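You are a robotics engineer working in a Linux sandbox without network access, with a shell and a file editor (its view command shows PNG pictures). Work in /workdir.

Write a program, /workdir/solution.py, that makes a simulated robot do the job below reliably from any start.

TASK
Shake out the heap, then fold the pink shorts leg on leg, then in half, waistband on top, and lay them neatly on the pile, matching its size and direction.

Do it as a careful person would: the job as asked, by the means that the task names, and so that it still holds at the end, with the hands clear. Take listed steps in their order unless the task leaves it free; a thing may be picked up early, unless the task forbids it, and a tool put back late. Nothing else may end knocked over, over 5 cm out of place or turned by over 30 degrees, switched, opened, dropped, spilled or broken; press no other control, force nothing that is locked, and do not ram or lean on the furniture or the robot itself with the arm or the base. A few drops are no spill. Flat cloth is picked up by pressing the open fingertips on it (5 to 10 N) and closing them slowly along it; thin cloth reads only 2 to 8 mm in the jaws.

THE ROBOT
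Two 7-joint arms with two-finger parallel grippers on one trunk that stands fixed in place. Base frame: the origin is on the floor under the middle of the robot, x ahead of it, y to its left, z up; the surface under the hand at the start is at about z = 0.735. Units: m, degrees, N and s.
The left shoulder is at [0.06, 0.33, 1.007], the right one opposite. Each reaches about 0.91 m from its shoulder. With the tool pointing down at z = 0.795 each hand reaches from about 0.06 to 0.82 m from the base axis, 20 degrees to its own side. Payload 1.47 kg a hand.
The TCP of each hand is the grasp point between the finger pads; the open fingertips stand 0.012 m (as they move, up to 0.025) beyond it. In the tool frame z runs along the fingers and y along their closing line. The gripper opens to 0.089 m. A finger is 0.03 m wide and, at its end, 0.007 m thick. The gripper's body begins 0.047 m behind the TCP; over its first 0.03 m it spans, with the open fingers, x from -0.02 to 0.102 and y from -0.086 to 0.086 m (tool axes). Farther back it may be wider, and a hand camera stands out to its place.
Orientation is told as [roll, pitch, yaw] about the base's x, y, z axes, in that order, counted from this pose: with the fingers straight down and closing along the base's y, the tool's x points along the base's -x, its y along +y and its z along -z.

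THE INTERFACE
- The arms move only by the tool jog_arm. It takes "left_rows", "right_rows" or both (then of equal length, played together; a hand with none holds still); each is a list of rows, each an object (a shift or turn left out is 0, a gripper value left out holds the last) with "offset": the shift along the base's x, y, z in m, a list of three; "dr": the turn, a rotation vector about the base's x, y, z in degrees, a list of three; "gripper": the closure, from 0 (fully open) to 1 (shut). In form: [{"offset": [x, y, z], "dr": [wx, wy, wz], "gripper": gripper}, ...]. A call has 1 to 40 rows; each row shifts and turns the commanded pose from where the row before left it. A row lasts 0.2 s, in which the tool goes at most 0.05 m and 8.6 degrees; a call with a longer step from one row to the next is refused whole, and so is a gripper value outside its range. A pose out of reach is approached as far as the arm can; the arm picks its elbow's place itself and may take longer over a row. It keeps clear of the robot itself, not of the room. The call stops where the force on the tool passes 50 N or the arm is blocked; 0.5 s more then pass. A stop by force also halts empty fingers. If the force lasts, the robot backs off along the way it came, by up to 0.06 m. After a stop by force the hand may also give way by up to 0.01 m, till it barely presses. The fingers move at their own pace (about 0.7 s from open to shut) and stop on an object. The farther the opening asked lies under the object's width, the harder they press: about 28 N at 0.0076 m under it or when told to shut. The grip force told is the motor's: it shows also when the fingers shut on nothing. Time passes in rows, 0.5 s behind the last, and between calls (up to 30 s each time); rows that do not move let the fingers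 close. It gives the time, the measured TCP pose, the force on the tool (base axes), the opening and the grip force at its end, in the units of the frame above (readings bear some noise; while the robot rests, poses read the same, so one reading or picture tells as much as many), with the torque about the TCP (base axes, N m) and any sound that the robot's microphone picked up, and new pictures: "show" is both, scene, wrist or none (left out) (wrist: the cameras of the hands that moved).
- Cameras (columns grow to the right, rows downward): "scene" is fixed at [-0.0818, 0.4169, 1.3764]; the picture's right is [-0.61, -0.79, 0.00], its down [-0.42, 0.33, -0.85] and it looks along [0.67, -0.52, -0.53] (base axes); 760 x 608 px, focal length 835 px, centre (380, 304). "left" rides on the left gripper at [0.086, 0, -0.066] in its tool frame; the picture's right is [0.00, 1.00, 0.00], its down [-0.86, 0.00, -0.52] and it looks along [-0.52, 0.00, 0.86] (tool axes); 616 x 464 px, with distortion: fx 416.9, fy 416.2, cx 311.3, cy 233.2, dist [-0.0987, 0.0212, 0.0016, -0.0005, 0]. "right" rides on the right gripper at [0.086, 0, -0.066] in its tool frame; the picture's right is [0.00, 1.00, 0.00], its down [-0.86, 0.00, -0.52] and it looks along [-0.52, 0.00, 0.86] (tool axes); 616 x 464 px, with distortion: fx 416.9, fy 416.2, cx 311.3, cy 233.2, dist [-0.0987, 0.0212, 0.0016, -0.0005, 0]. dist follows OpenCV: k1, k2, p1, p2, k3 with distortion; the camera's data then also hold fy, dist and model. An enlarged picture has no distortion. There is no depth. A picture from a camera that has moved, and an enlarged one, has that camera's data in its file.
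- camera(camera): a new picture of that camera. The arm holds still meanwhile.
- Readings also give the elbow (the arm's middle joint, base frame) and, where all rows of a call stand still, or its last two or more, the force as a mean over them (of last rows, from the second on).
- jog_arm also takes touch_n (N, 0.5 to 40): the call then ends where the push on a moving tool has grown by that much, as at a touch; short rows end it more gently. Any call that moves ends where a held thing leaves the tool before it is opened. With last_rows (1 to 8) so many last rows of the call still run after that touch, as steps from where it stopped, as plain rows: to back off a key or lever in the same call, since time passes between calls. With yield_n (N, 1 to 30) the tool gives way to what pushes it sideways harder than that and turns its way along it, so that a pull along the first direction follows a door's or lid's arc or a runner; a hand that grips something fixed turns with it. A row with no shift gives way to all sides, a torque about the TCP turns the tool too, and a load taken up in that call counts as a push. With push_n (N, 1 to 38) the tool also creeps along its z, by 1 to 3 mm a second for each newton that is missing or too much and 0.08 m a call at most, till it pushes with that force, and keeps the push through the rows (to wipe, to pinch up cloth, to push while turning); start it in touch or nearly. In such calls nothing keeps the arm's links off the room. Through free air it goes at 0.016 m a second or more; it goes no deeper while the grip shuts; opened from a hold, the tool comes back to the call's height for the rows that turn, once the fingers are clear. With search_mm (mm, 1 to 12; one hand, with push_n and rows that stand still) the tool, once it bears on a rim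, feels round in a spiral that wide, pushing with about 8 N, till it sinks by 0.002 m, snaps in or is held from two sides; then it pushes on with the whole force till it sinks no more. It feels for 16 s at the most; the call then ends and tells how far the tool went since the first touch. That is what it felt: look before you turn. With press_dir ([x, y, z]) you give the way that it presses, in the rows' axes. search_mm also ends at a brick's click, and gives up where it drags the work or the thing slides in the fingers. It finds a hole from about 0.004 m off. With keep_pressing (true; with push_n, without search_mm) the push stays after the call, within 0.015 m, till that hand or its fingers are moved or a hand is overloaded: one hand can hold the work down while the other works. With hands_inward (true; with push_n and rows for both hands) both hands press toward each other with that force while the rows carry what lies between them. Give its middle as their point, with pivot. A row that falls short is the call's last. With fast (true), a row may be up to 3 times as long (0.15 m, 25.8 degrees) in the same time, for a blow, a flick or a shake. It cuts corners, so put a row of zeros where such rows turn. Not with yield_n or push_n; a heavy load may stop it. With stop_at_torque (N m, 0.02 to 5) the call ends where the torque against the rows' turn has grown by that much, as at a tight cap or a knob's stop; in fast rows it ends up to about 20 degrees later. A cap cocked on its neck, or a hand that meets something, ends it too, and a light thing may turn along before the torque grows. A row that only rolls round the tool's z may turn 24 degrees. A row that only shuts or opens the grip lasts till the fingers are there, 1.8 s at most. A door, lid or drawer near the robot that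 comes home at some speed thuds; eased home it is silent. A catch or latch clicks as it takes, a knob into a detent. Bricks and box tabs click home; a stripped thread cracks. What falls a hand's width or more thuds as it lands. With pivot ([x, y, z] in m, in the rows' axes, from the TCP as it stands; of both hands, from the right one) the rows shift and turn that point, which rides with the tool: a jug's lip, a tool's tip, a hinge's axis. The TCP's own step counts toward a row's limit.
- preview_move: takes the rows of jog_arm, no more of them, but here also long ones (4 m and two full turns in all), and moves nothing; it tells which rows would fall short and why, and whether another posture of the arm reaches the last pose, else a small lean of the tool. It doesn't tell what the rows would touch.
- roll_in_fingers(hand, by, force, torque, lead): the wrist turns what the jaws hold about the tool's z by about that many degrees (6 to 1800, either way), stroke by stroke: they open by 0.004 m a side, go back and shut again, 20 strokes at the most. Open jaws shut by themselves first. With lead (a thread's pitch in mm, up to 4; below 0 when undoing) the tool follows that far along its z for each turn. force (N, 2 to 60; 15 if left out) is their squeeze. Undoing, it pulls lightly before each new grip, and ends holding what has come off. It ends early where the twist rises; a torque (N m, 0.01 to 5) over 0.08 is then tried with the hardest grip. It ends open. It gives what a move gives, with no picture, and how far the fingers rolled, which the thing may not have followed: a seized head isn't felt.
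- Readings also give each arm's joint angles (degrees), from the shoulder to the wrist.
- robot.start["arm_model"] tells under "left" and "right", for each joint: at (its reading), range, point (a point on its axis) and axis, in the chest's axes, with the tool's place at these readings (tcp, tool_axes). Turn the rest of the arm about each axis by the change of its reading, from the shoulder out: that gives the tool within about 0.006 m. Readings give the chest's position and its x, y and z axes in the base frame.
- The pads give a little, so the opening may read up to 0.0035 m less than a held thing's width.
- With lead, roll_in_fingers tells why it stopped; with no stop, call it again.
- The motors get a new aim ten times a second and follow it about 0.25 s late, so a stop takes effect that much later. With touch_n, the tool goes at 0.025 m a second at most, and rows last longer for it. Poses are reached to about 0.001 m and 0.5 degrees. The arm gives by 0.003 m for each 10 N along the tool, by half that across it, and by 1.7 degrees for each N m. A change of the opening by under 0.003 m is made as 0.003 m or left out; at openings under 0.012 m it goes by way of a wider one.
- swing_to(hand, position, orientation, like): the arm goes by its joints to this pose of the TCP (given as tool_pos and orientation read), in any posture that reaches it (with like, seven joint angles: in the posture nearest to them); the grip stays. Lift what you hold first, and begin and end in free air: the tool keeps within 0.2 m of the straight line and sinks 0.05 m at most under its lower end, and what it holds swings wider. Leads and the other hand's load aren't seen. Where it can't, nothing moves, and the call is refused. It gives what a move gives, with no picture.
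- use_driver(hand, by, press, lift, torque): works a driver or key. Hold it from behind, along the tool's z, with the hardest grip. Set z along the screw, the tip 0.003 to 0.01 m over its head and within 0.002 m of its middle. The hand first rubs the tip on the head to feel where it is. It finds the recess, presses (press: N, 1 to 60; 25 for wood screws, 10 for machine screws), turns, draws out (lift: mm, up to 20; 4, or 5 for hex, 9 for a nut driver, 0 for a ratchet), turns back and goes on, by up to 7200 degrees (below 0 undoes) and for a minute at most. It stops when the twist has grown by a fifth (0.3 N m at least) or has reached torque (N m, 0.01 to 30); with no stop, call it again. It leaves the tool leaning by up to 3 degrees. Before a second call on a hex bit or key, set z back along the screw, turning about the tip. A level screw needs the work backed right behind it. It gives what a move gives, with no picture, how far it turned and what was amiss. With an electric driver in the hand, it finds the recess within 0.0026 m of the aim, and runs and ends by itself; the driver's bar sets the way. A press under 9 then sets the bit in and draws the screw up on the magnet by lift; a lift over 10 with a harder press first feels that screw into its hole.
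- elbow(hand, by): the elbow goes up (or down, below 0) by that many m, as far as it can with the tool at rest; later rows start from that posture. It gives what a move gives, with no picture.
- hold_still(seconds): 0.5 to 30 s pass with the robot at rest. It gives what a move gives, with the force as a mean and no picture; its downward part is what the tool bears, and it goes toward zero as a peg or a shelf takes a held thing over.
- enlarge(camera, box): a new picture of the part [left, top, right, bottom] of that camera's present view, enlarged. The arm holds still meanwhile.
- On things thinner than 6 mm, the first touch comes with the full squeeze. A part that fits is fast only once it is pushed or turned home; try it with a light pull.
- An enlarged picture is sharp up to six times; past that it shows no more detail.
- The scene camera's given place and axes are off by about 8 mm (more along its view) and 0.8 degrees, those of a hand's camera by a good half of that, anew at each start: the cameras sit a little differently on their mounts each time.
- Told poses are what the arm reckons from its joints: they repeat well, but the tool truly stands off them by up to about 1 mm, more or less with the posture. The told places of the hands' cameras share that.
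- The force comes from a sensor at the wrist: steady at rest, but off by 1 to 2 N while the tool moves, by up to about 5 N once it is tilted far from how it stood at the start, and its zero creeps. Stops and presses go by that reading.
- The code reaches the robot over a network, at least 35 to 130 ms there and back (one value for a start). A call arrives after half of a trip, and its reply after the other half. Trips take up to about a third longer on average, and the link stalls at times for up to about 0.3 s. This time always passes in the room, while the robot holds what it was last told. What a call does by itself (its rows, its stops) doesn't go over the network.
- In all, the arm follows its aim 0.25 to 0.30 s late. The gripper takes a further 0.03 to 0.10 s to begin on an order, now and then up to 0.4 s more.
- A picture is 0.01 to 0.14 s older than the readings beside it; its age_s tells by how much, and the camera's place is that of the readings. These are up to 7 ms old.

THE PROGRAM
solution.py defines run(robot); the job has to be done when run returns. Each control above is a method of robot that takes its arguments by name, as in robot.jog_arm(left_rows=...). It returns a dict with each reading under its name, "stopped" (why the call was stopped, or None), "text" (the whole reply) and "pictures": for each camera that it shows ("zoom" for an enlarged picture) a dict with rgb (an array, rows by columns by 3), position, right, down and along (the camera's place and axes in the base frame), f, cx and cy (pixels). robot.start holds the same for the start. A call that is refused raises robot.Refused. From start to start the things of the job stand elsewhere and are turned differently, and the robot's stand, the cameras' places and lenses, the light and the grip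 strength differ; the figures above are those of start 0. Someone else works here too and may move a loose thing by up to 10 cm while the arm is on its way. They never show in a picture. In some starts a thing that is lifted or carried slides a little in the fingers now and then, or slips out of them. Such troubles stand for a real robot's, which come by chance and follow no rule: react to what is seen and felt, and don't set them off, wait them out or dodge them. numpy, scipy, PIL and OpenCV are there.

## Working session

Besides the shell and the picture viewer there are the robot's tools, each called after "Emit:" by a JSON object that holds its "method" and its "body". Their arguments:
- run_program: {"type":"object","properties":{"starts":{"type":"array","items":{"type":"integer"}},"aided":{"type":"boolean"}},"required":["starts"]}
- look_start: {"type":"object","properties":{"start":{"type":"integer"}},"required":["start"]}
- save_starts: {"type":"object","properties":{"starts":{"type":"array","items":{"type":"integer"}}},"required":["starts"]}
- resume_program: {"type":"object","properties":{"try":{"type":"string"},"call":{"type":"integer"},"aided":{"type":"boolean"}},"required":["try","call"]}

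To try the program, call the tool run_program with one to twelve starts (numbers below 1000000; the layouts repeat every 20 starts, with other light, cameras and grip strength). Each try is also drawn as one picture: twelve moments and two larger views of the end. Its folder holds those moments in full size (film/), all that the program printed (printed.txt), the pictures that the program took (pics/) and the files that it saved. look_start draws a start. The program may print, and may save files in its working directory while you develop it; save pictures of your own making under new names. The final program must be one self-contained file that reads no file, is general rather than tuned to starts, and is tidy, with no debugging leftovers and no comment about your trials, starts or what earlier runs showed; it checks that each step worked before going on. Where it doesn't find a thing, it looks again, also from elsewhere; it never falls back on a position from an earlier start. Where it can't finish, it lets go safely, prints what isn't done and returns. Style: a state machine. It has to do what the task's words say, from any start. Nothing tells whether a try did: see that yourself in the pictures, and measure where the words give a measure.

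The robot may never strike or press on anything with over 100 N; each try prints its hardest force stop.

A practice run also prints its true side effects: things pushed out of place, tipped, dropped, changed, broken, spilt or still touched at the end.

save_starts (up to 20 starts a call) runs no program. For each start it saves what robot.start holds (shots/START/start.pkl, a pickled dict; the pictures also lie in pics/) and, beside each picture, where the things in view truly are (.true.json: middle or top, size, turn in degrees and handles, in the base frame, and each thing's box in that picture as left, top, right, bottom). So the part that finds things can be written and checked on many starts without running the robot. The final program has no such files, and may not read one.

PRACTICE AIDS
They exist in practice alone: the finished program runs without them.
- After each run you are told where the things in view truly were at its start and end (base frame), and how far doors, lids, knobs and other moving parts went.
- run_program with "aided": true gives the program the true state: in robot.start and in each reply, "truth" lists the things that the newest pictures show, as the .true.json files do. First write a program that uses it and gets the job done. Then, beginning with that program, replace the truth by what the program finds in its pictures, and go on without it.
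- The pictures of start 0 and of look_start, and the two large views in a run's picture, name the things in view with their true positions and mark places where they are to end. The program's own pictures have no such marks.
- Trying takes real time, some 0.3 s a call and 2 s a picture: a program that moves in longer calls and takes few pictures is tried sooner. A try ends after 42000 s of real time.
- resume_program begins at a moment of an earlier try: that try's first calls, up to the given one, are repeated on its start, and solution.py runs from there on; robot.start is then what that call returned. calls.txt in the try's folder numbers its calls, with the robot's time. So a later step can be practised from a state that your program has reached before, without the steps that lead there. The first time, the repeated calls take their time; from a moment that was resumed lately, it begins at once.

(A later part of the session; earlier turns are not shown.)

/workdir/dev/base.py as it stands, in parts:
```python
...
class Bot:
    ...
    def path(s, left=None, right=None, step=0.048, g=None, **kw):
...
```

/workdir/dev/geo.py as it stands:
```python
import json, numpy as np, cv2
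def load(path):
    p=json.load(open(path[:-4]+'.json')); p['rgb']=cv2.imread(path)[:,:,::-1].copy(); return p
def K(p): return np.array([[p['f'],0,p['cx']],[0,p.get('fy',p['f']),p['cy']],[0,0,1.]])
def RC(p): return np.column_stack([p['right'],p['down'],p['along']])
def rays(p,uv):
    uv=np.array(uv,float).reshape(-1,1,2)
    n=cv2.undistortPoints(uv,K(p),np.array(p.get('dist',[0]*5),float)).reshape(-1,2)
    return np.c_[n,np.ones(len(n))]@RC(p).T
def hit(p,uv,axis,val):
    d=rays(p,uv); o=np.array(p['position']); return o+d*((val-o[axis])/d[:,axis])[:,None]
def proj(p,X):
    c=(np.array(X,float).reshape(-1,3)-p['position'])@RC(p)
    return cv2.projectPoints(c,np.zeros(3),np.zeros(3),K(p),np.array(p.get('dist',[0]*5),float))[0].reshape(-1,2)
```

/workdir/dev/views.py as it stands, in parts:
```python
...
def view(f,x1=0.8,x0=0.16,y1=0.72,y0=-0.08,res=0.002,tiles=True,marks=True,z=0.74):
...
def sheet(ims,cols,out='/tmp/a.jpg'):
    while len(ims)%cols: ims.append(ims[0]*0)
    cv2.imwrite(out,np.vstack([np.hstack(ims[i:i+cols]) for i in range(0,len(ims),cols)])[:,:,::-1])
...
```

```bash
cd /workdir && cat dev/views.py dev/lib.py dev/montage.py dev/story.py dev/pinches.py; ls runs/011_start13/my | grep png
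```

```text
import sys,glob,json,re,os; sys.path.insert(0,'/workdir/dev')
from ortho import *
def view(f,x1=0.8,x0=0.16,y1=0.72,y0=-0.08,res=0.002,tiles=True,marks=True,z=0.74):
    n=int(os.path.basename(f)[:3]); d=os.path.dirname(f); fs=[f]
    while tiles:
        n+=1; g=glob.glob(f'{d}/{n:03d}_*zoom.png')
        if not g: break
        fs.append(g[0])
    ps=[load(g) for g in fs]; b=ortho(ps,x1,x0,y1,y0,res=res/2,z=z); b=cv2.resize(b,None,fx=.5,fy=.5,interpolation=cv2.INTER_AREA)
    b=grid(b,x1,y1,res) if marks else b
    t=ps[0].get('truth')
    if t and marks:
        for c,n in zip(t['own_corners'],'hhww'):
            u=(int((y1-c[1])/res),int((x1-c[0])/res)); cv2.circle(b,u,2,(0,0,255),-1); cv2.putText(b,n,(u[0]+3,u[1]),0,0.45,(0,0,160),1)
    cv2.putText(b,d.split('/')[-2][4:]+' '+os.path.basename(f)[:16],(30,b.shape[0]-5),0,0.45,(0,110,0),1)
    return b
def sheet(ims,cols,out='/tmp/a.jpg'):
    while len(ims)%cols: ims.append(ims[0]*0)
    cv2.imwrite(out,np.vstack([np.hstack(ims[i:i+cols]) for i in range(0,len(ims),cols)])[:,:,::-1])
if __name__=='__main__':
    sheet([view(f) for f in sys.argv[2:]],int(sys.argv[1]))
import sys,glob,os,json,time; sys.path.insert(0,'/workdir/dev')
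from geo import load
exec(open('/workdir/dev/arms.py').read()); exec(open('/workdir/dev/sight.py').read())
def tiles(f):
    n=int(os.path.basename(f)[:3]); d=os.path.dirname(f); fs=[f]
    while True:
        n+=1; g=glob.glob(f'{d}/{n:03d}_*zoom.png')+glob.glob(f'{d}/{n:03d}_tile_*.png')
        if not g: break
        fs.append(g[0])
    return [load(g) for g in fs]
def px(p): return tuple(int(round(v)) for v in to_cells(np.array(p[:2],float)))
def dot(im,p,c,r=5): cv2.circle(im,px(p),r,c,-1)
def seg(im,p,q,c,w=2): cv2.line(im,px(p),px(q),c,w)
def crop(im,label,x1=0.8,x0=0.16,y1=0.74,y0=-0.06,k=0.4):
    a=px((x1,y1)); b=px((x0,y0)); o=cv2.resize(im[a[1]:b[1],a[0]:b[0]],None,fx=k,fy=k,interpolation=cv2.INTER_AREA)
    for i,l in enumerate(label.split('\n')[::-1]): cv2.putText(o,l,(3,o.shape[0]-5-14*i),0,0.42,(0,255,0),1)
    return o
def name(f): return f.split('/')[1].replace('_start',':')+' '+os.path.basename(f)[:3]
def sheet(ims,cols,out='/tmp/a.jpg'):
    ims=list(ims)
    while len(ims)%cols: ims.append(ims[0]*0)
    cv2.imwrite(out,np.vstack([np.hstack(ims[i:i+cols]) for i in range(0,len(ims),cols)])[:,:,::-1])
import sys, cv2, numpy as np
def montage(files, out, cols=4, w=480, labels=None):
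    ims=[]
    for i,f in enumerate(files):
        im=cv2.imread(f) if isinstance(f,str) else f
        h=int(im.shape[0]*w/im.shape[1])
        im=cv2.resize(im,(w,h),interpolation=cv2.INTER_AREA)
        lab=labels[i] if labels else (f[-28:] if isinstance(f,str) else str(i))
        cv2.putText(im,str(lab),(3,14),cv2.FONT_HERSHEY_SIMPLEX,0.45,(0,0,255),1)
        ims.append(im)
    H=max(i.shape[0] for i in ims)
    ims=[cv2.copyMakeBorder(i,0,H-i.shape[0],0,0,cv2.BORDER_CONSTANT) for i in ims]
    while len(ims)%cols: ims.append(np.zeros_like(ims[0]))
    cv2.imwrite(out,np.vstack([np.hstack(ims[r:r+cols]) for r in range(0,len(ims),cols)]))
if __name__=="__main__":
    montage(sys.argv[4:],sys.argv[1],int(sys.argv[2]),int(sys.argv[3]))
import sys,re
for f in sys.argv[1:]:
    out=[]; t='0'
    for l in open(f+'/log.txt'):
        m=re.search(r' t=([\d.]+)',l)
        if l.startswith('#') and m: t=m[1]
        if l.startswith('>>'):
            s=l[3:].strip()
            out.append(s[:110]+('@'+t.split('.')[0] if ' ' not in s else ''))
        elif 'PREVIEW' in l: out.append('['+l.strip()[:190].replace('would fall short','')+']')
        elif l.startswith('Traceback') or 'Error' in l: out.append(l.strip())
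    print('==',f.split('/')[-1],' | '.join(out))
import sys,re,ast
for f in sys.argv[2:]:
    bl=re.split(r'\n(?=#)',open(f+'/log.txt').read()); prev=None; out=[]
    for b in bl:
        ls=b.split('\n')
        if len(ls)<3 or not ls[1].startswith('    l'): continue
        H={}
        for l in ls[1:3]:
            m=re.match(r'    ([lr]) (\[.*?\]) (\[.*?\]) w (\S+) F (\[.*?\])',l); H[m[1]]=(ast.literal_eval(m[2]),ast.literal_eval(m[3]),float(m[4]),ast.literal_eval(m[5]))
        t=float(re.search(r't=([\d.]+)',ls[0])[1])
        if prev and re.search(sys.argv[1],ls[0]):
            for h in 'lr':
                if prev[0][h][2]>0.03>H[h][2]: out.append('%s %s %s %.3f %.3f %.4f %s w=%.1f Fz=%.1f dt=%.1f'%(*ls[0].split()[:2],h,*H[h][0],H[h][1],H[h][2]*1000,H[h][3][2],t-prev[1]))
        prev=(H,t)
    print('==',f); print('\n'.join(out))
004_find_pile_left.png
004_find_pile_right.png
006_look.survey_left.png
006_look.survey_right.png
009_shake_heap.pinch_left.png
018_shake_heap.release_left.png
020_shake_heap.survey_left.png
020_shake_heap.survey_right.png
023_take_tip.pinch_left.png
031_open_out.survey_right.png
034_open_out.pinch_right.png
040_shake_and_lay.carry_scene.png
045_open_out.release_left.png
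045_open_out.release_right.png
047_look.survey_left.png
047_look.survey_right.png
048_look.survey_zoom.png
049_look.survey_zoom.png
050_look.survey_zoom.png
051_look.survey_zoom.png
054_take_waist.pinch_left.png
054_take_waist.pinch_right.png
060_shake_and_lay.carry_scene.png
065_take_waist.release_left.png
065_take_waist.release_right.png
067_look.survey_left.png
067_look.survey_right.png
068_look.survey_zoom.png
069_look.survey_zoom.png
070_look.survey_zoom.png
071_look.survey_zoom.png
074_spread_legs.pinch_left.png
074_spread_legs.pinch_right.png
076_spread_legs.carry_left.png
076_spread_legs.carry_right.png
079_spread_legs.release_right.png
083_fold_legs.turn_over_left.png
086_fold_legs.release_left.png
088_fold_legs.survey_left.png
088_fold_legs.survey_right.png
089_fold_legs.survey_zoom.png
090_fold_legs.survey_zoom.png
093_fold_legs.pinch_left.png
093_fold_legs.pinch_right.png
095_fold_legs.turn_over_left.png
095_fold_legs.turn_over_right.png
098_fold_legs.release_left.png
098_fold_legs.release_right.png
102_check_strip.survey_left.png
102_check_strip.survey_right.png
103_check_strip.survey_zoom.png
104_check_strip.survey_zoom.png
107_fold_in_half.pinch_left.png
107_fold_in_half.pinch_right.png
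109_fold_in_half.carry_left.png
109_fold_in_half.carry_right.png
109_fold_in_half.carry_scene.png
111_fold_in_half.carry_left.png
111_fold_in_half.carry_right.png
111_fold_in_half.carry_scene.png
113_fold_in_half.carry_left.png
113_fold_in_half.carry_right.png
113_fold_in_half.carry_scene.png
116_fold_in_half.release_left.png
116_fold_in_half.release_right.png
120_check_result.survey_left.png
120_check_result.survey_right.png
121_check_result.survey_zoom.png
122_check_result.survey_zoom.png
123_check_result.survey_zoom.png
124_check_result.survey_zoom.png
```

```bash
cd /workdir && python3 dev/story.py runs/011_start* 2>&1 | sed 's/unwind@[0-9]* | find_pile@[0-9]* | //'
```

```text
== 011_start13 trial {'peek': 1, 'opening': 0.06} | pile [ 0.458 -0.243] 12.9 [0.276 0.309] | look@3 | shake_heap@5 | take_tip@35 | open_out@51 | length 0.663 | width 0.658 | look@73 | flat [0.657, 0.323, 0.203, 0.166, 0.45, 0.338, 0.358, 0.0, 0.01, 0.01] band 721 | take_waist@76 | width 0.349 | look@100 | flat [0.376, 0.282, 0.0, 0.229, 0.477, 0.471, 0.258, 0.247, 0.181, 0.181] band 575 | spread_legs@103 | fold_legs@115 | check_strip@139 | strip [0.71  0.287] 4.2 [0.472 0.31  0.123] | fold_in_half@143 | check_result@164 | result [-0.157 -0.172] [0.138 0.164] 0.0814
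== 011_start16 trial {'peek': 1, 'ahead': 0.08, 'opening': 0.075} | pile [ 0.478 -0.3  ] 0.3 [0.272 0.306] | look@5 | shake_heap@7 | take_tip@36 | take_tip: stopped in row 10 (left hand): the held thing left the tool; the commanded pose is now the measured  | look@51 | flat [0.318, 0.218, 0.034, 0.081, 0.239, 0.232, 0.12, 0.135, 0.007, 0.023] band 101 | take_tip@53 | open_out@70 | length 0.648 | width 0.638 | look@92 | flat [0.646, 0.058, -0.299, 0.129, 0.055, 0.284, 0.0, 0.598, 0.009, 0.009] band 340 | take_tip@95 | open_out@113 | length 0.652 | width 0.638 | look@138 | flat [0.664, 0.021, -0.326, 0.13, 0.015, 0.294, 0.0, 0.619, 0.008, 0.008] band 388 | shake_heap@141 | take_tip@170 | open_out@186 | length 0.571 | width 0.591 | open_out: stopped in row 8 (left hand): the held thing left the tool; the commanded pose is now the measured o | look@213 | flat [0.402, 0.138, 0.214, 0.093, 0.196, 0.134, 0.418, 0.0, 0.006, 0.006] band 121 | take_tip@215 | open_out@233 | length 0.502 | width 0.514 | open_out: stopped in row 6 (right hand): the held thing left the tool; the commanded pose is now the measured  | look@261 | flat [0.345, 0.142, 0.112, 0.072, 0.214, 0.142, 0.392, 0.025, 0.006, 0.006] band 34 | take_tip@263
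== 011_start17 trial {'peek': 1, 'ahead': 0.045, 'opening': 0.045} | pile [ 0.467 -0.267] 0.8 [0.266 0.299] | look@5 | shake_heap@7 | take_tip@32 | open_out@50 | length 0.619 | width 0.634 | look@75 | flat [0.608, 0.293, 0.151, 0.155, 0.444, 0.305, 0.253, 0.092, 0.038, 0.038] band 369 | take_tip@79 | open_out@97 | length 0.654 | width 0.652 | look@120 | flat [0.643, 0.285, 0.229, 0.154, 0.386, 0.292, 0.426, 0.0, 0.008, 0.008] band 134 | take_waist@124 | width 0.203 | look@149 | flat [0.214, 0.453, 0.036, 0.163, 0.486, 0.476, 0.135, 0.227, 0.04, 0.04] band 254 | take_tip@151 | open_out@169 | length 0.672 | width 0.678 | look@193 | flat [0.686, 0.3, 0.074, 0.157, 0.403, 0.373, 0.232, 0.089, 0.007, 0.007] band 323 | shake_heap@196 | take_tip@222 | open_out@240 | length 0.633 | width 0.655 | look@264 | flat [0.646, 0.415, 0.018, 0.177, 0.452, 0.439, 0.201, 0.145, 0.014, 0.014] band 432 | take_waist@267 | width 0.349
== 011_start18 trial {'high': 0.08, 'opening': 0.06, 'inset': 0.012} | pile [ 0.429 -0.287] 6.8 [0.269 0.299] | look@4 | shake_heap@6 | take_tip@29 | open_out@46 | length 0.563 | width 0.552 | look@69 | flat [0.601, 0.355, -0.005, 0.161, 0.363, 0.369, 0.0, 0.383, 0.192, 0.192] band 696 | take_waist@72 | width 0.366 | look@97 | flat [0.373, 0.29, -0.007, 0.232, 0.495, 0.486, 0.244, 0.26, 0.187, 0.184] band 437 | spread_legs@100 | fold_legs@113 | check_strip@139 | strip [0.696 0.25 ] 1.2 [0.466 0.311 0.112] | fold_in_half@143 | check_result@167 | result [-0.16 -0.15] [0.142 0.162] 0.0771
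== 011_start19 trial {'high': 0.14, 'opening': 0.075, 'inset': 0.012} | pile [ 0.457 -0.222] 11.4 [0.27  0.302] | look@4 | shake_heap@7 | take_tip@30 | open_out@45 | length 0.657 | width 0.67 | look@68 | flat [0.676, 0.351, -0.007, 0.17, 0.454, 0.401, 0.083, 0.193, 0.034, 0.024] band 519 | take_waist@71 | width 0.328 | look@100 | flat [0.347, 0.283, 0.006, 0.227, 0.483, 0.488, 0.251, 0.249, 0.182, 0.185] band 581 | spread_legs@104 | fold_legs@117 | check_strip@140 | strip [0.687 0.282] 1.0 [0.473 0.318 0.117] | fold_in_half@145 | check_result@169 | result [-0.16  -0.141] [0.132 0.169] 0.0748
== 011_start20 trial {'opening': 0.045, 'inset': 0.012} | pile [ 0.432 -0.244] 0.5 [0.269 0.302] | look@3 | shake_heap@5 | take_tip@29 | open_out@46 | length 0.581 | width 0.59 | look@69 | flat [0.628, 0.31, -0.215, 0.185, 0.34, 0.47, 0.045, 0.323, 0.04, 0.043] band 339 | take_waist@72 | width 0.36 | look@96 | flat [0.37, 0.295, -0.014, 0.232, 0.485, 0.487, 0.249, 0.254, 0.177, 0.187] band 94 | spread_legs@99 | fold_legs@112 | check_strip@138 | strip [0.686 0.258] 1.7 [0.471 0.304 0.122] | fold_in_half@142 | check_result@169 | result [-0.135 -0.147] [0.169 0.254] 0.0865
== 011_start21 trial {'high': 0.08, 'opening': 0.06, 'inset': 0.04} | pile [ 0.467 -0.196] 12.2 [0.273 0.305] | look@5 | shake_heap@7 | take_tip@35 | open_out@50 | length 0.672 | width 0.684 | look@74 | flat [0.668, 0.324, 0.079, 0.154, 0.386, 0.345, 0.171, 0.21, 0.078, 0.078] band 25 | take_tip@77 | open_out@95 | length 0.641 | width 0.626 | look@118 | flat [0.644, 0.05, -0.32, 0.152, 0.044, 0.475, 0.0, 0.629, 0.008, 0.008] band 52 | take_tip@121 | open_out@139 | length 0.659 | width 0.653 | look@162 | flat [0.673, 0.01, -0.33, 0.101, 0.003, 0.194, 0.0, 0.649, 0.009, 0.009] band 107 | shake_heap@165 | take_tip@191 |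 open_out@207 | length 0.593 | open_out: stopped in row 8 (right hand): the held thing left the tool; the commanded pose is now the measured  | look@229 | flat [0.411, 0.094, -0.286, 0.094, 0.123, 0.202, 0.0, 0.499, 0.008, 0.008] band 393 | take_tip@231 | open_out@250 | length 0.58 | width 0.588
== 011_start22 trial {'high': 0.14, 'opening': 0.075, 'inset': 0.04} | pile [ 0.495 -0.275] -14.2 [0.274 0.308] | look@3 | shake_heap@6 | take_tip@32 | open_out@50 | length 0.645 | width 0.633 | look@73 | flat [0.6, 0.054, -0.323, 0.126, 0.057, 0.377, 0.0, 0.569, 0.008, 0.008] band 617 | take_waist@76 | width 0.419 | look@103 | flat [0.417, 0.333, 0.181, 0.156, 0.438, 0.329, 0.452, 0.0, 0.023, 0.023] band 452 | take_tip@106 | open_out@125 | length 0.619 | width 0.612 | look@149 | flat [0.608, 0.041, 0.297, 0.145, 0.451, 0.037, 0.59, 0.0, 0.021, 0.021] band 43 | take_tip@152 | open_out@171 | length 0.661 | width 0.667 | look@195 | flat [0.664, 0.381, 0.058, 0.169, 0.424, 0.408, 0.334, 0.0, 0.115, 0.115] band 604 | take_waist@198 | width 0.347 | look@224 | flat [0.36, 0.285, 0.0, 0.223, 0.466, 0.475, 0.252, 0.254, 0.179, 0.182] band 539 | spread_legs@227 | fold_legs@240 | check_strip@267 | strip [0.698 0.269] 0.6 [0.481 0.336 0.124]
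== 011_start23 trial {'opening': 0.06} | pile [ 0.488 -0.286] -4.5 [0.273 0.304] | look@5 | shake_heap@7 | take_tip@34 | open_out@52 | length 0.638 | width 0.639 | look@75 | flat [0.646, 0.29, -0.202, 0.162, 0.305, 0.388, 0.0, 0.408, 0.01, 0.01] band 278 | take_tip@78 | open_out@99 | length 0.652 | width 0.642 | look@123 | flat [0.664, 0.281, -0.202, 0.165, 0.303, 0.421, 0.0, 0.409, 0.007, 0.007] band 536 | take_waist@126 | width 0.357 | look@154 | flat [0.384, 0.291, -0.009, 0.232, 0.477, 0.488, 0.253, 0.254, 0.186, 0.185] band 486 | spread_legs@157 | fold_legs@170 | check_strip@196 | strip [0.691 0.278] 2.3 [0.475 0.322 0.12 ] | fold_in_half@199 | check_result@224 | result [-0.15  -0.154] [0.156 0.169] 0.0784
== 011_start6 trial {'one': 0.06, 'opening': 0.06} | pile [ 0.407 -0.229] 5.6 [0.272 0.302] | look@3 | shake_heap@6 | take_tip@35 | open_out@51 | length 0.686 | width 0.688 | look@74 | flat [0.66, 0.404, 0.016, 0.176, 0.457, 0.452, 0.144, 0.162, 0.027, 0.027] band 580 | take_waist@77 | width 0.345 | look@103 | flat [0.36, 0.292, 0.0, 0.23, 0.481, 0.487, 0.255, 0.258, 0.178, 0.187] band 492 | spread_legs@106 | fold_legs@118 | check_strip@127 | strip [0.658 0.323] 13.7 [0.485 0.286 0.119] | fold_in_half@132 | check_result@156 | result [-0.164 -0.145] [0.138 0.14 ] 0.0765
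== 011_start8 trial {'one': 0.11, 'opening': 0.075} | pile [ 0.454 -0.258] -20.8 [0.269 0.301] | look@3 | shake_heap@6 | take_tip@30 | open_out@47 | length 0.68 | width 0.689 | look@73 | flat [0.664, 0.385, 0.087, 0.173, 0.461, 0.409, 0.313, 0.0, 0.095, 0.095] band 739 | take_waist@76 | width 0.334 | look@101 | flat [0.354, 0.287, 0.01, 0.227, 0.487, 0.482, 0.248, 0.25, 0.182, 0.187] band 632 | spread_legs@103 | fold_legs@117 | check_strip@126 | strip [0.633 0.33 ] 19.6 [0.486 0.249 0.111] | fold_in_half@130 | check_result@155 | result [-0.147 -0.112] [0.134 0.152] 0.0631
== 011_start9 trial {'one': 0.17, 'opening': 0.045} | pile [ 0.416 -0.303] 8.3 [0.271 0.303] | look@5 | shake_heap@7 | take_tip@33 | take_tip: stopped in row 9 (left hand): the held thing left the tool; the commanded pose is now the measured o | look@48 | flat [0.319, 0.227, -0.098, 0.089, 0.268, 0.243, 0.242, 0.172, 0.038, 0.038] band 83 | take_tip@50 | open_out@67 | length 0.667 | width 0.682 | look@91 | flat [0.706, 0.368, 0.069, 0.183, 0.435, 0.41, 0.3, 0.001, 0.094, 0.094] band 596 | take_waist@94 | width 0.339 | look@122 | flat [0.357, 0.289, -0.006, 0.23, 0.488, 0.489, 0.249, 0.252, 0.185, 0.186] band 334 | spread_legs@125 | fold_legs@138 | check_strip@148 | strip [0.644 0.34 ] 28.4 [0.504 0.275 0.123] | fold_in_half@152 | check_result@178 | result [-0.136 -0.147] [0.152 0.164] 0.065
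```

```bash
cd /workdir && cat > /tmp/v.py <<'E'
import sys; sys.path.insert(0,'/workdir/dev')
from views import *
# usage: cols x1 x0 y1 y0 res z files
a=sys.argv
sheet([view(f,*map(float,a[2:7]),z=float(a[7])) for f in a[8:]],int(a[1]))
E
python3 /tmp/v.py 5 0.78 0.16 0.40 -0.12 0.0015 0.745 $(ls runs/011_start*/my/*check_strip.survey_right.png); ls runs/011_start*/my/*check_strip.survey_right.png
```

```text
runs/011_start13/my/102_check_strip.survey_right.png
runs/011_start18/my/100_check_strip.survey_right.png
runs/011_start19/my/100_check_strip.survey_right.png
runs/011_start20/my/095_check_strip.survey_right.png
runs/011_start22/my/182_check_strip.survey_right.png
runs/011_start23/my/131_check_strip.survey_right.png
runs/011_start6/my/090_check_strip.survey_right.png
runs/011_start8/my/090_check_strip.survey_right.png
runs/011_start9/my/107_check_strip.survey_right.png
```

View /tmp/a.jpg

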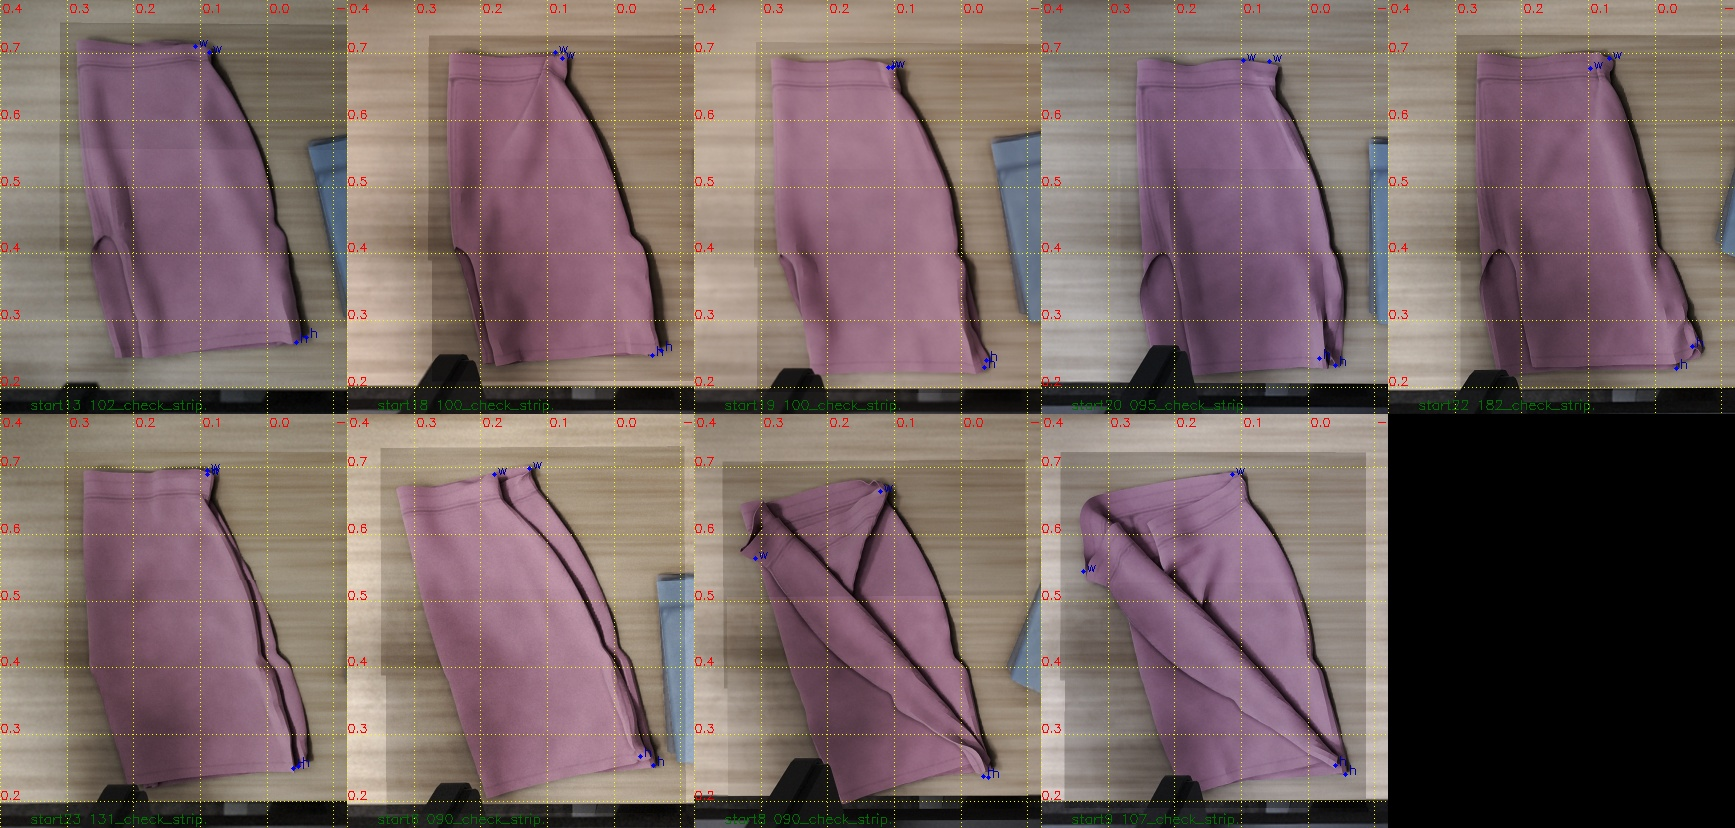

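```bash
cd /workdir && cat > /tmp/r.py <<'E'
import sys; sys.path.insert(0,'/workdir/dev')
from views import *
ims=[]
for f in sys.argv[2:]:
    j=json.load(open(f[:-4]+'.json')); c=j['pile']['centre']; yaw=np.radians(j['pile']['yaw']+90)
    x1=round(c[0]+0.22,2); y1=round(c[1]+0.24,2); res=0.0011
    b=view(f,x1,x1-0.44,y1,y1-0.48,res,z=0.777,marks=False)
    t=j['truth']
    U=lambda p:(int((y1-p[1])/res),int((x1-p[0])/res))
    for p,n in zip(t['own_corners']+[t['neck']],'hhwwn'):
        cv2.circle(b,U(p),3,(0,0,255),-1); cv2.putText(b,n,(U(p)[0]+3,U(p)[1]),0,0.45,(0,0,160),1)
    u=np.array([np.cos(yaw),np.sin(yaw)]); l=np.array([-u[1],u[0]])
    P=[np.array(c[:2])+u*a*0.139+l*s*0.1585 for a,s in((1,1),(1,-1),(-1,-1),(-1,1))]
    for i in range(4): cv2.line(b,U(P[i]),U(P[(i+1)%4]),(255,255,0),1)
    ims.append(b)
sheet(ims,int(sys.argv[1]))
E
python3 /tmp/r.py 4 $(ls runs/011_start*/my/*check_result.survey_right.png); python3 -c "
import json;j=json.load(open('/workdir/runs/011_start13/my/120_check_result.survey_right.json'));print(j['pile'],j['truth'])"
```

```text
{'name': 'folded shorts', 'centre': [0.462, -0.252, 0.759], 'size': [0.317, 0.278, 0.016], 'yaw': -76.0, 'tilt': 0, 'foot_top_z': [0.751, 0.767]} {'name': 'pink pyjama shorts', 'centre': [0.431, -0.228, 0.777], 'corners': [[0.29, -0.138, 0.796], [0.358, -0.409, 0.766], [0.512, -0.408, 0.772], [0.548, -0.057, 0.778]], 'top_z': 0.801, 'own_corners': [[0.507, -0.395, 0.768], [0.551, -0.338, 0.776], [0.577, -0.214, 0.783], [0.596, -0.249, 0.772]], 'lies_open': 0.33, 'neck': [0.553, -0.071, 0.79]}
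```

View /tmp/a.jpg

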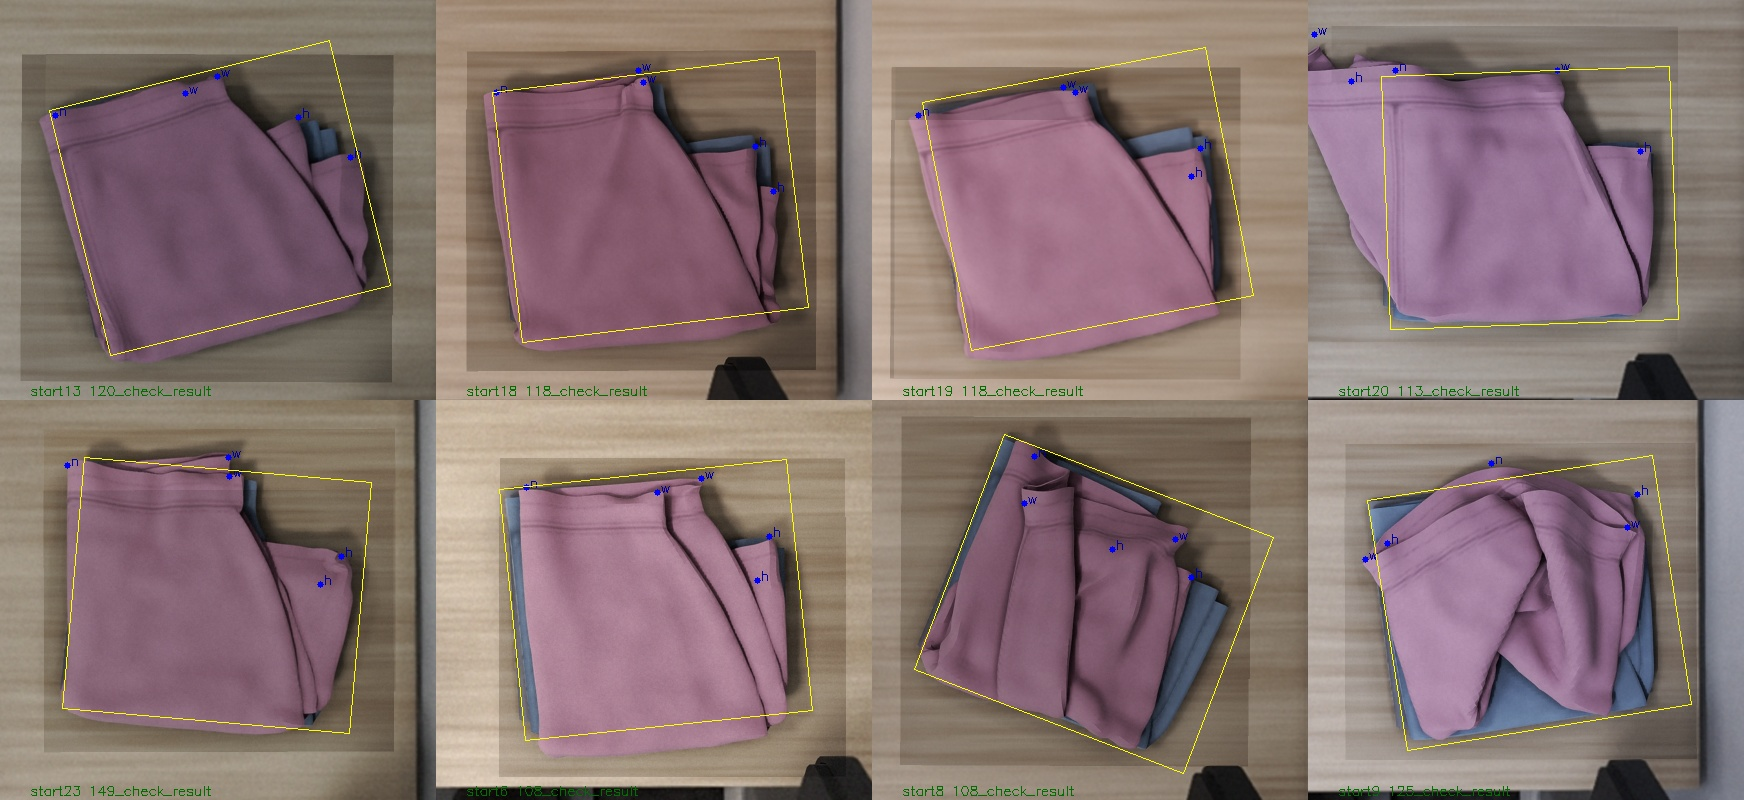

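View /workdir/runs/011_start18/film.png

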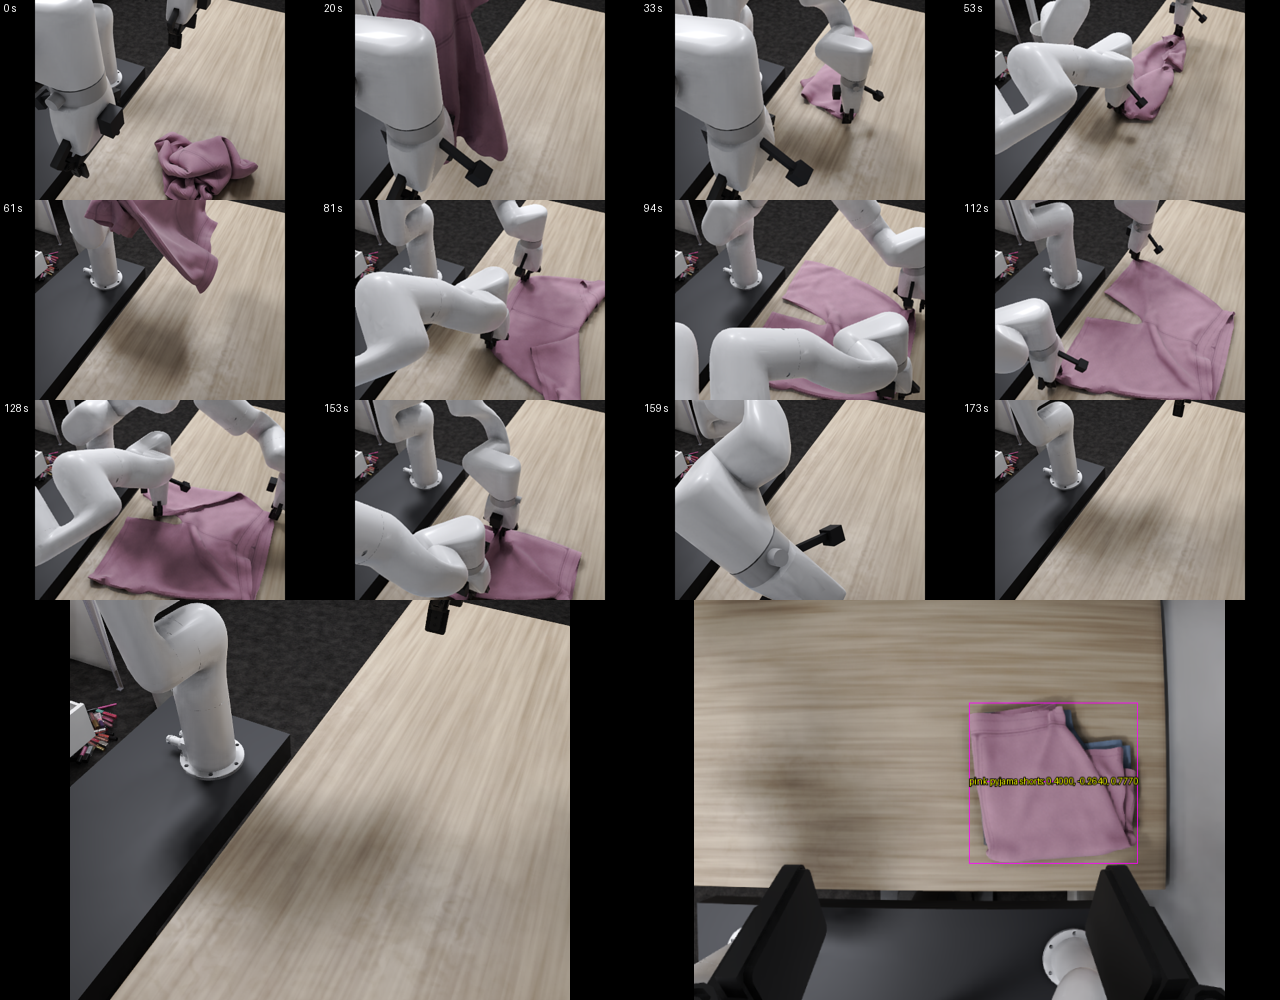

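```bash
cd /workdir && for s in 13 18 19 20 23 6; do echo == $s; sed -n '/>> fold_in_half/,$p' runs/011_start$s/log.txt | grep -v '^#.*enlarge' | cut -c1-260 | awk '!seen[$0]++' | sed 's/ q \[.*//' | grep -E '^#|^    [lr] |>>|truth' | head -32 | cut -c1-230 | grep -E 'pinch|>>|carry|release|^    [lr] ' | head -22; done | head -120
```

```text
== 13
>> fold_in_half
#106 fold_in_half.pinch  t=147.1 real=2823 
    l [0.4384, 0.2285, 0.7673] [274, 0, 0] w 0.06 F [0.6, -0.7, 0.6]
    r [0.4551, 0.0128, 0.7672] [-86, 0, 0] w 0.06 F [0.0, 0.0, 0.0]
#107 fold_in_half.pinch  t=151.5 real=3000 
    l [0.4391, 0.2259, 0.766] [274, 0, 0] w 0.0092 F [0.2, -2.3, 6.8]
    r [0.4569, 0.015, 0.7652] [-86, 0, 0] w 0.0072 F [-0.2, -0.2, 6.3]
#109 fold_in_half.carry  t=154.0 real=3092 
    l [0.4392, 0.2287, 1.0758] [260, 10, 1] w 0.0068 F [0.5, -1.3, -1.8]
    r [0.4537, 0.0098, 1.0758] [-86, 10, 0] w 0.0064 F [0.2, 1.1, -1.8]
#111 fold_in_half.carry  t=157.3 real=3185 
    l [0.591, -0.0937, 1.0698] [260, 41, 9] w 0.0068 F [0.4, 0.0, -1.2]
    r [0.6396, -0.3024, 1.0699] [-77, 41, 10] w 0.0064 F [-1.0, 1.0, -1.5]
#113 fold_in_half.carry  t=161.0 real=3311 
    l [0.3188, -0.1558, 0.811] [260, 0, 0] w 0.0068 F [2.0, -0.2, 1.2]
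    r [0.3665, -0.3665, 0.8101] [-77, 0, 0] w 0.0064 F [0.4, 0.3, 1.1]
#114 release.set_opening  t=162.3 real=3349 
    l [0.3182, -0.1559, 0.8096] [260, 0, 0] w 0.0396 F [0.2, 0.1, -0.7]
    r [0.3659, -0.3671, 0.8091] [-77, 0, 0] w 0.0396 F [-0.1, -0.2, -0.2]
#116 fold_in_half.release  t=164.9 real=3396 
    l [0.2832, -0.1641, 0.9163] [260, 0, 0] w 0.0396 F [0.0, 0.1, -0.6]
    r [0.3317, -0.3747, 0.9175] [-77, -2, 0] w 0.0396 F [0.1, -0.1, -0.4]
== 18
>> fold_in_half
#104 fold_in_half.pinch  t=147.6 real=2992 
    l [0.422, 0.2054, 0.7666] [271, 0, 0] w 0.0601 F [0.0, -0.5, 0.4]
    r [0.4251, -0.0166, 0.7678] [-89, 0, 0] w 0.0601 F [0.7, 0.5, -0.4]
#105 fold_in_half.pinch  t=152.6 real=3179 
    l [0.4245, 0.2046, 0.7686] [271, 0, 0] w 0.0101 F [0.8, -0.5, 7.8]
    r [0.4275, -0.014, 0.7639] [-89, 0, 0] w 0.0065 F [1.0, 1.3, 7.4]
#107 fold_in_half.carry  t=155.2 real=3263 
    l [0.4205, 0.2059, 1.0752] [260, 10, 0] w 0.0083 F [0.3, -3.1, -1.6]
    r [0.4244, -0.0192, 1.0751] [-89, 10, 0] w 0.005 F [0.4, 2.7, -2.0]
#109 fold_in_half.carry  t=159.0 real=3385 
    l [0.5778, -0.1526, 1.0716] [260, 42, 5] w 0.0083 F [0.7, -1.7, -1.0]
    r [0.6036, -0.3739, 1.0696] [-83, 41, 5] w 0.005 F [-0.1, 1.3, -1.4]
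#111 fold_in_half.carry  t=162.8 real=3508 
    l [0.3, -0.1855, 0.8106] [260, 0, 0] w 0.0083 F [1.8, -0.8, 1.8]
    r [0.3245, -0.4064, 0.8108] [-83, -2, 1] w 0.005 F [0.7, 1.6, -0.3]
#112 release.set_opening  t=165.0 real=3560 
    l [0.2984, -0.1876, 0.8087] [260, 0, 0] w 0.0396 F [0.0, -0.2, 0.4]
    r [0.3245, -0.4065, 0.8111] [-83, -2, 0] w 0.04 F [0.1, 0.8, -0.5]
#114 fold_in_half.release  t=167.1 real=3596 
    l [0.2633, -0.1912, 0.9171] [260, 0, 0] w 0.0396 F [0.3, 0.0, 0.4]
    r [0.2899, -0.4107, 0.9164] [-83, -7, 2] w 0.04 F [0.5, 0.8, -0.7]
== 19
>> fold_in_half
#104 fold_in_half.pinch  t=149.1 real=2825 
    l [0.4137, 0.2382, 0.7629] [271, 0, 0] w 0.0747 F [-0.1, -0.3, 0.3]
    r [0.4159, 0.0159, 0.7641] [-89, 0, 0] w 0.0747 F [0.5, 0.0, -0.2]
#105 fold_in_half.pinch  t=154.4 real=3059 
    l [0.4151, 0.237, 0.7659] [271, 0, 0] w 0.0099 F [-0.1, -0.6, 5.6]
    r [0.4174, 0.0179, 0.7655] [-89, 0, 0] w 0.008 F [0.4, 0.1, 6.4]
#107 fold_in_half.carry  t=157.1 real=3136 
    l [0.4122, 0.2378, 1.0774] [260, 10, 0] w 0.0092 F [0.2, -1.0, -1.2]
    r [0.416, 0.0128, 1.0748] [-89, 10, 0] w 0.0071 F [0.2, 1.0, -1.5]
#109 fold_in_half.carry  t=160.7 real=3230 
    l [0.5952, -0.0712, 1.0712] [260, 41, 8] w 0.0069 F [0.5, -1.4, -0.9]
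    r [0.6381, -0.2905, 1.0703] [-79, 41, 8] w 0.0069 F [-0.4, 1.7, -1.3]
#111 fold_in_half.carry  t=164.4 real=3355 
    l [0.32, -0.1278, 0.8106] [260, 0, 0] w 0.0069 F [0.7, -0.1, 1.7]
    r [0.3627, -0.3451, 0.8101] [-79, 1, 0] w 0.0069 F [0.7, 0.3, 0.2]
#112 release.set_opening  t=166.5 real=3410 
    l [0.3194, -0.1297, 0.8083] [260, 0, 0] w 0.04 F [-0.1, 0.3, 0.1]
    r [0.3628, -0.3451, 0.8101] [-79, 0, 0] w 0.0396 F [0.3, 0.1, -0.2]
#114 fold_in_half.release  t=169.1 real=3454 
    l [0.2851, -0.1365, 0.9169] [260, 0, 0] w 0.04 F [0.0, 0.2, 0.0]
    r [0.3291, -0.3531, 0.9161] [-79, -4, 0] w 0.0396 F [0.4, 0.2, -0.3]
== 20
>> fold_in_half
#99 fold_in_half.pinch  t=146.2 real=2818 
    l [0.4132, 0.2096, 0.7701] [272, 0, 0] w 0.0452 F [0.0, 0.1, -0.6]
    r [0.4203, -0.0222, 0.7696] [-88, 0, 0] w 0.0449 F [-0.7, 0.0, 0.7]
#100 fold_in_half.pinch  t=154.9 real=3120 
    l [0.4155, 0.2097, 0.7646] [272, 0, 0] w 0.0083 F [-0.2, -0.7, 7.5]
    r [0.4215, -0.0216, 0.7625] [-88, 0, 0] w 0.0033 F [-0.4, 0.6, 7.1]
#102 fold_in_half.carry  t=157.4 real=3179 
    l [0.4112, 0.2116, 1.077] [260, 10, 1] w 0.0069 F [0.0, -0.2, -2.8]
    r [0.4191, -0.0236, 1.075] [-88, 10, 0] w 0.0026 F [-0.3, 0.3, -0.3]
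#104 fold_in_half.carry  t=160.9 real=3259 
    l [0.5937, -0.129, 1.0709] [260, 42, 1] w 0.0059 F [-0.1, -0.1, -2.6]
    r [0.5968, -0.3592, 1.0711] [-89, 42, 1] w 0.0026 F [-0.3, 0.4, -0.3]
#106 fold_in_half.carry  t=165.4 real=3394 
    l [0.3137, -0.1326, 0.8101] [260, 0, 0] w 0.0063 F [1.0, 0.4, -0.5]
    r [0.3158, -0.366, 0.8105] [-89, -6, 1] w 0.0033 F [0.4, 0.8, 0.6]
#107 release.set_opening  t=167.4 real=3443 
    l [0.3136, -0.1337, 0.8083] [260, 0, 0] w 0.0403 F [-0.2, 0.2, -0.8]
    r [0.3159, -0.366, 0.8106] [-89, -6, 1] w 0.0399 F [-0.4, 0.2, 0.3]
#109 fold_in_half.release  t=169.4 real=3472 
    l [0.2772, -0.134, 0.9173] [260, 0, 0] w 0.0403 F [-0.3, 0.0, -0.8]
    r [0.2802, -0.3666, 0.9178] [-89, -13, 2] w 0.0399 F [-0.4, 0.3, -0.2]
== 23
>> fold_in_half
#135 fold_in_half.pinch  t=204.1 real=3650 
    l [0.4185, 0.2273, 0.7657] [272, 0, 0] w 0.06 F [-0.1, -0.2, 0.1]
    r [0.4279, 0.0091, 0.7669] [-88, 0, 0] w 0.0595 F [0.1, 0.0, 0.6]
#136 fold_in_half.pinch  t=209.1 real=3734 
    l [0.4206, 0.2266, 0.7653] [272, 0, 0] w 0.0115 F [-0.4, -0.6, 7.2]
    r [0.4285, 0.0106, 0.7653] [-87, 0, 1] w 0.0099 F [-0.4, 0.7, 7.8]
#138 fold_in_half.carry  t=211.6 real=3781 
    l [0.4164, 0.2267, 1.0758] [260, 9, 1] w 0.0112 F [-0.3, -0.6, -2.2]
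    r [0.4267, 0.0077, 1.0766] [-88, 9, 0] w 0.0072 F [-0.4, 0.5, -1.4]
#140 fold_in_half.carry  t=215.6 real=3846 
    l [0.6593, -0.1749, 1.0718] [256, 43, -4] w 0.0064 F [-1.2, 0.4, -3.6]
    r [0.6422, -0.3931, 1.0702] [-95, 42, -4] w 0.0064 F [0.6, -1.4, -1.9]
#142 fold_in_half.carry  t=219.5 real=3931 
    l [0.3802, -0.1541, 0.8114] [256, 1, 0] w 0.0064 F [2.1, 0.1, 2.8]
    r [0.3614, -0.3714, 0.8103] [-94, 0, 0] w 0.0061 F [1.4, -0.4, 1.9]
#143 release.set_opening  t=222.1 real=3991 
    l [0.3792, -0.1555, 0.8105] [256, 0, 0] w 0.0392 F [-0.5, 0.2, -0.1]
    r [0.361, -0.3728, 0.8096] [-94, 0, 0] w 0.04 F [-0.4, -0.2, 0.4]
#145 fold_in_half.release  t=224.2 real=4029 
    l [0.3437, -0.1529, 0.9151] [256, 0, 0] w 0.0397 F [-0.2, 0.1, -0.3]
    r [0.3267, -0.3699, 0.9172] [-94, -4, 1] w 0.04 F [-0.3, 0.2, 0.4]
== 6
>> fold_in_half
#94 fold_in_half.pinch  t=136.4 real=2580 
    l [0.402, 0.2196, 0.7669] [284, 0, 0] w 0.0599 F [-0.3, -0.4, 1.2]
    r [0.4507, 0.0199, 0.7679] [-77, 0, 0] w 0.0599 F [-0.1, -0.7, 0.4]
```

```bash
cd /workdir && python3 /tmp/v.py 3 0.76 0.18 0.52 -0.10 0.0011 0.745 runs/011_start13/my/067_look.survey_left.png runs/011_start13/my/088_fold_legs.survey_left.png runs/011_start13/my/102_check_strip.survey_right.png runs/011_start20/my/095_check_strip.survey_right.png runs/011_start22/my/182_check_strip.survey_right.png runs/011_start18/my/100_check_strip.survey_right.png; cp /tmp/a.jpg /tmp/a1.jpg; python3 dev/montage.py /tmp/a2.jpg 4 440 runs/011_start13/my/076*left.png runs/011_start13/my/076*right.png runs/011_start13/my/079*.png runs/011_start13/my/083*.png runs/011_start13/my/086*.png runs/011_start13/my/093*right.png runs/011_start13/my/095*.png runs/011_start13/my/098*.png runs/011_start13/my/109*scene.png runs/011_start13/my/116*right.png
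```

```text
(no output)
```

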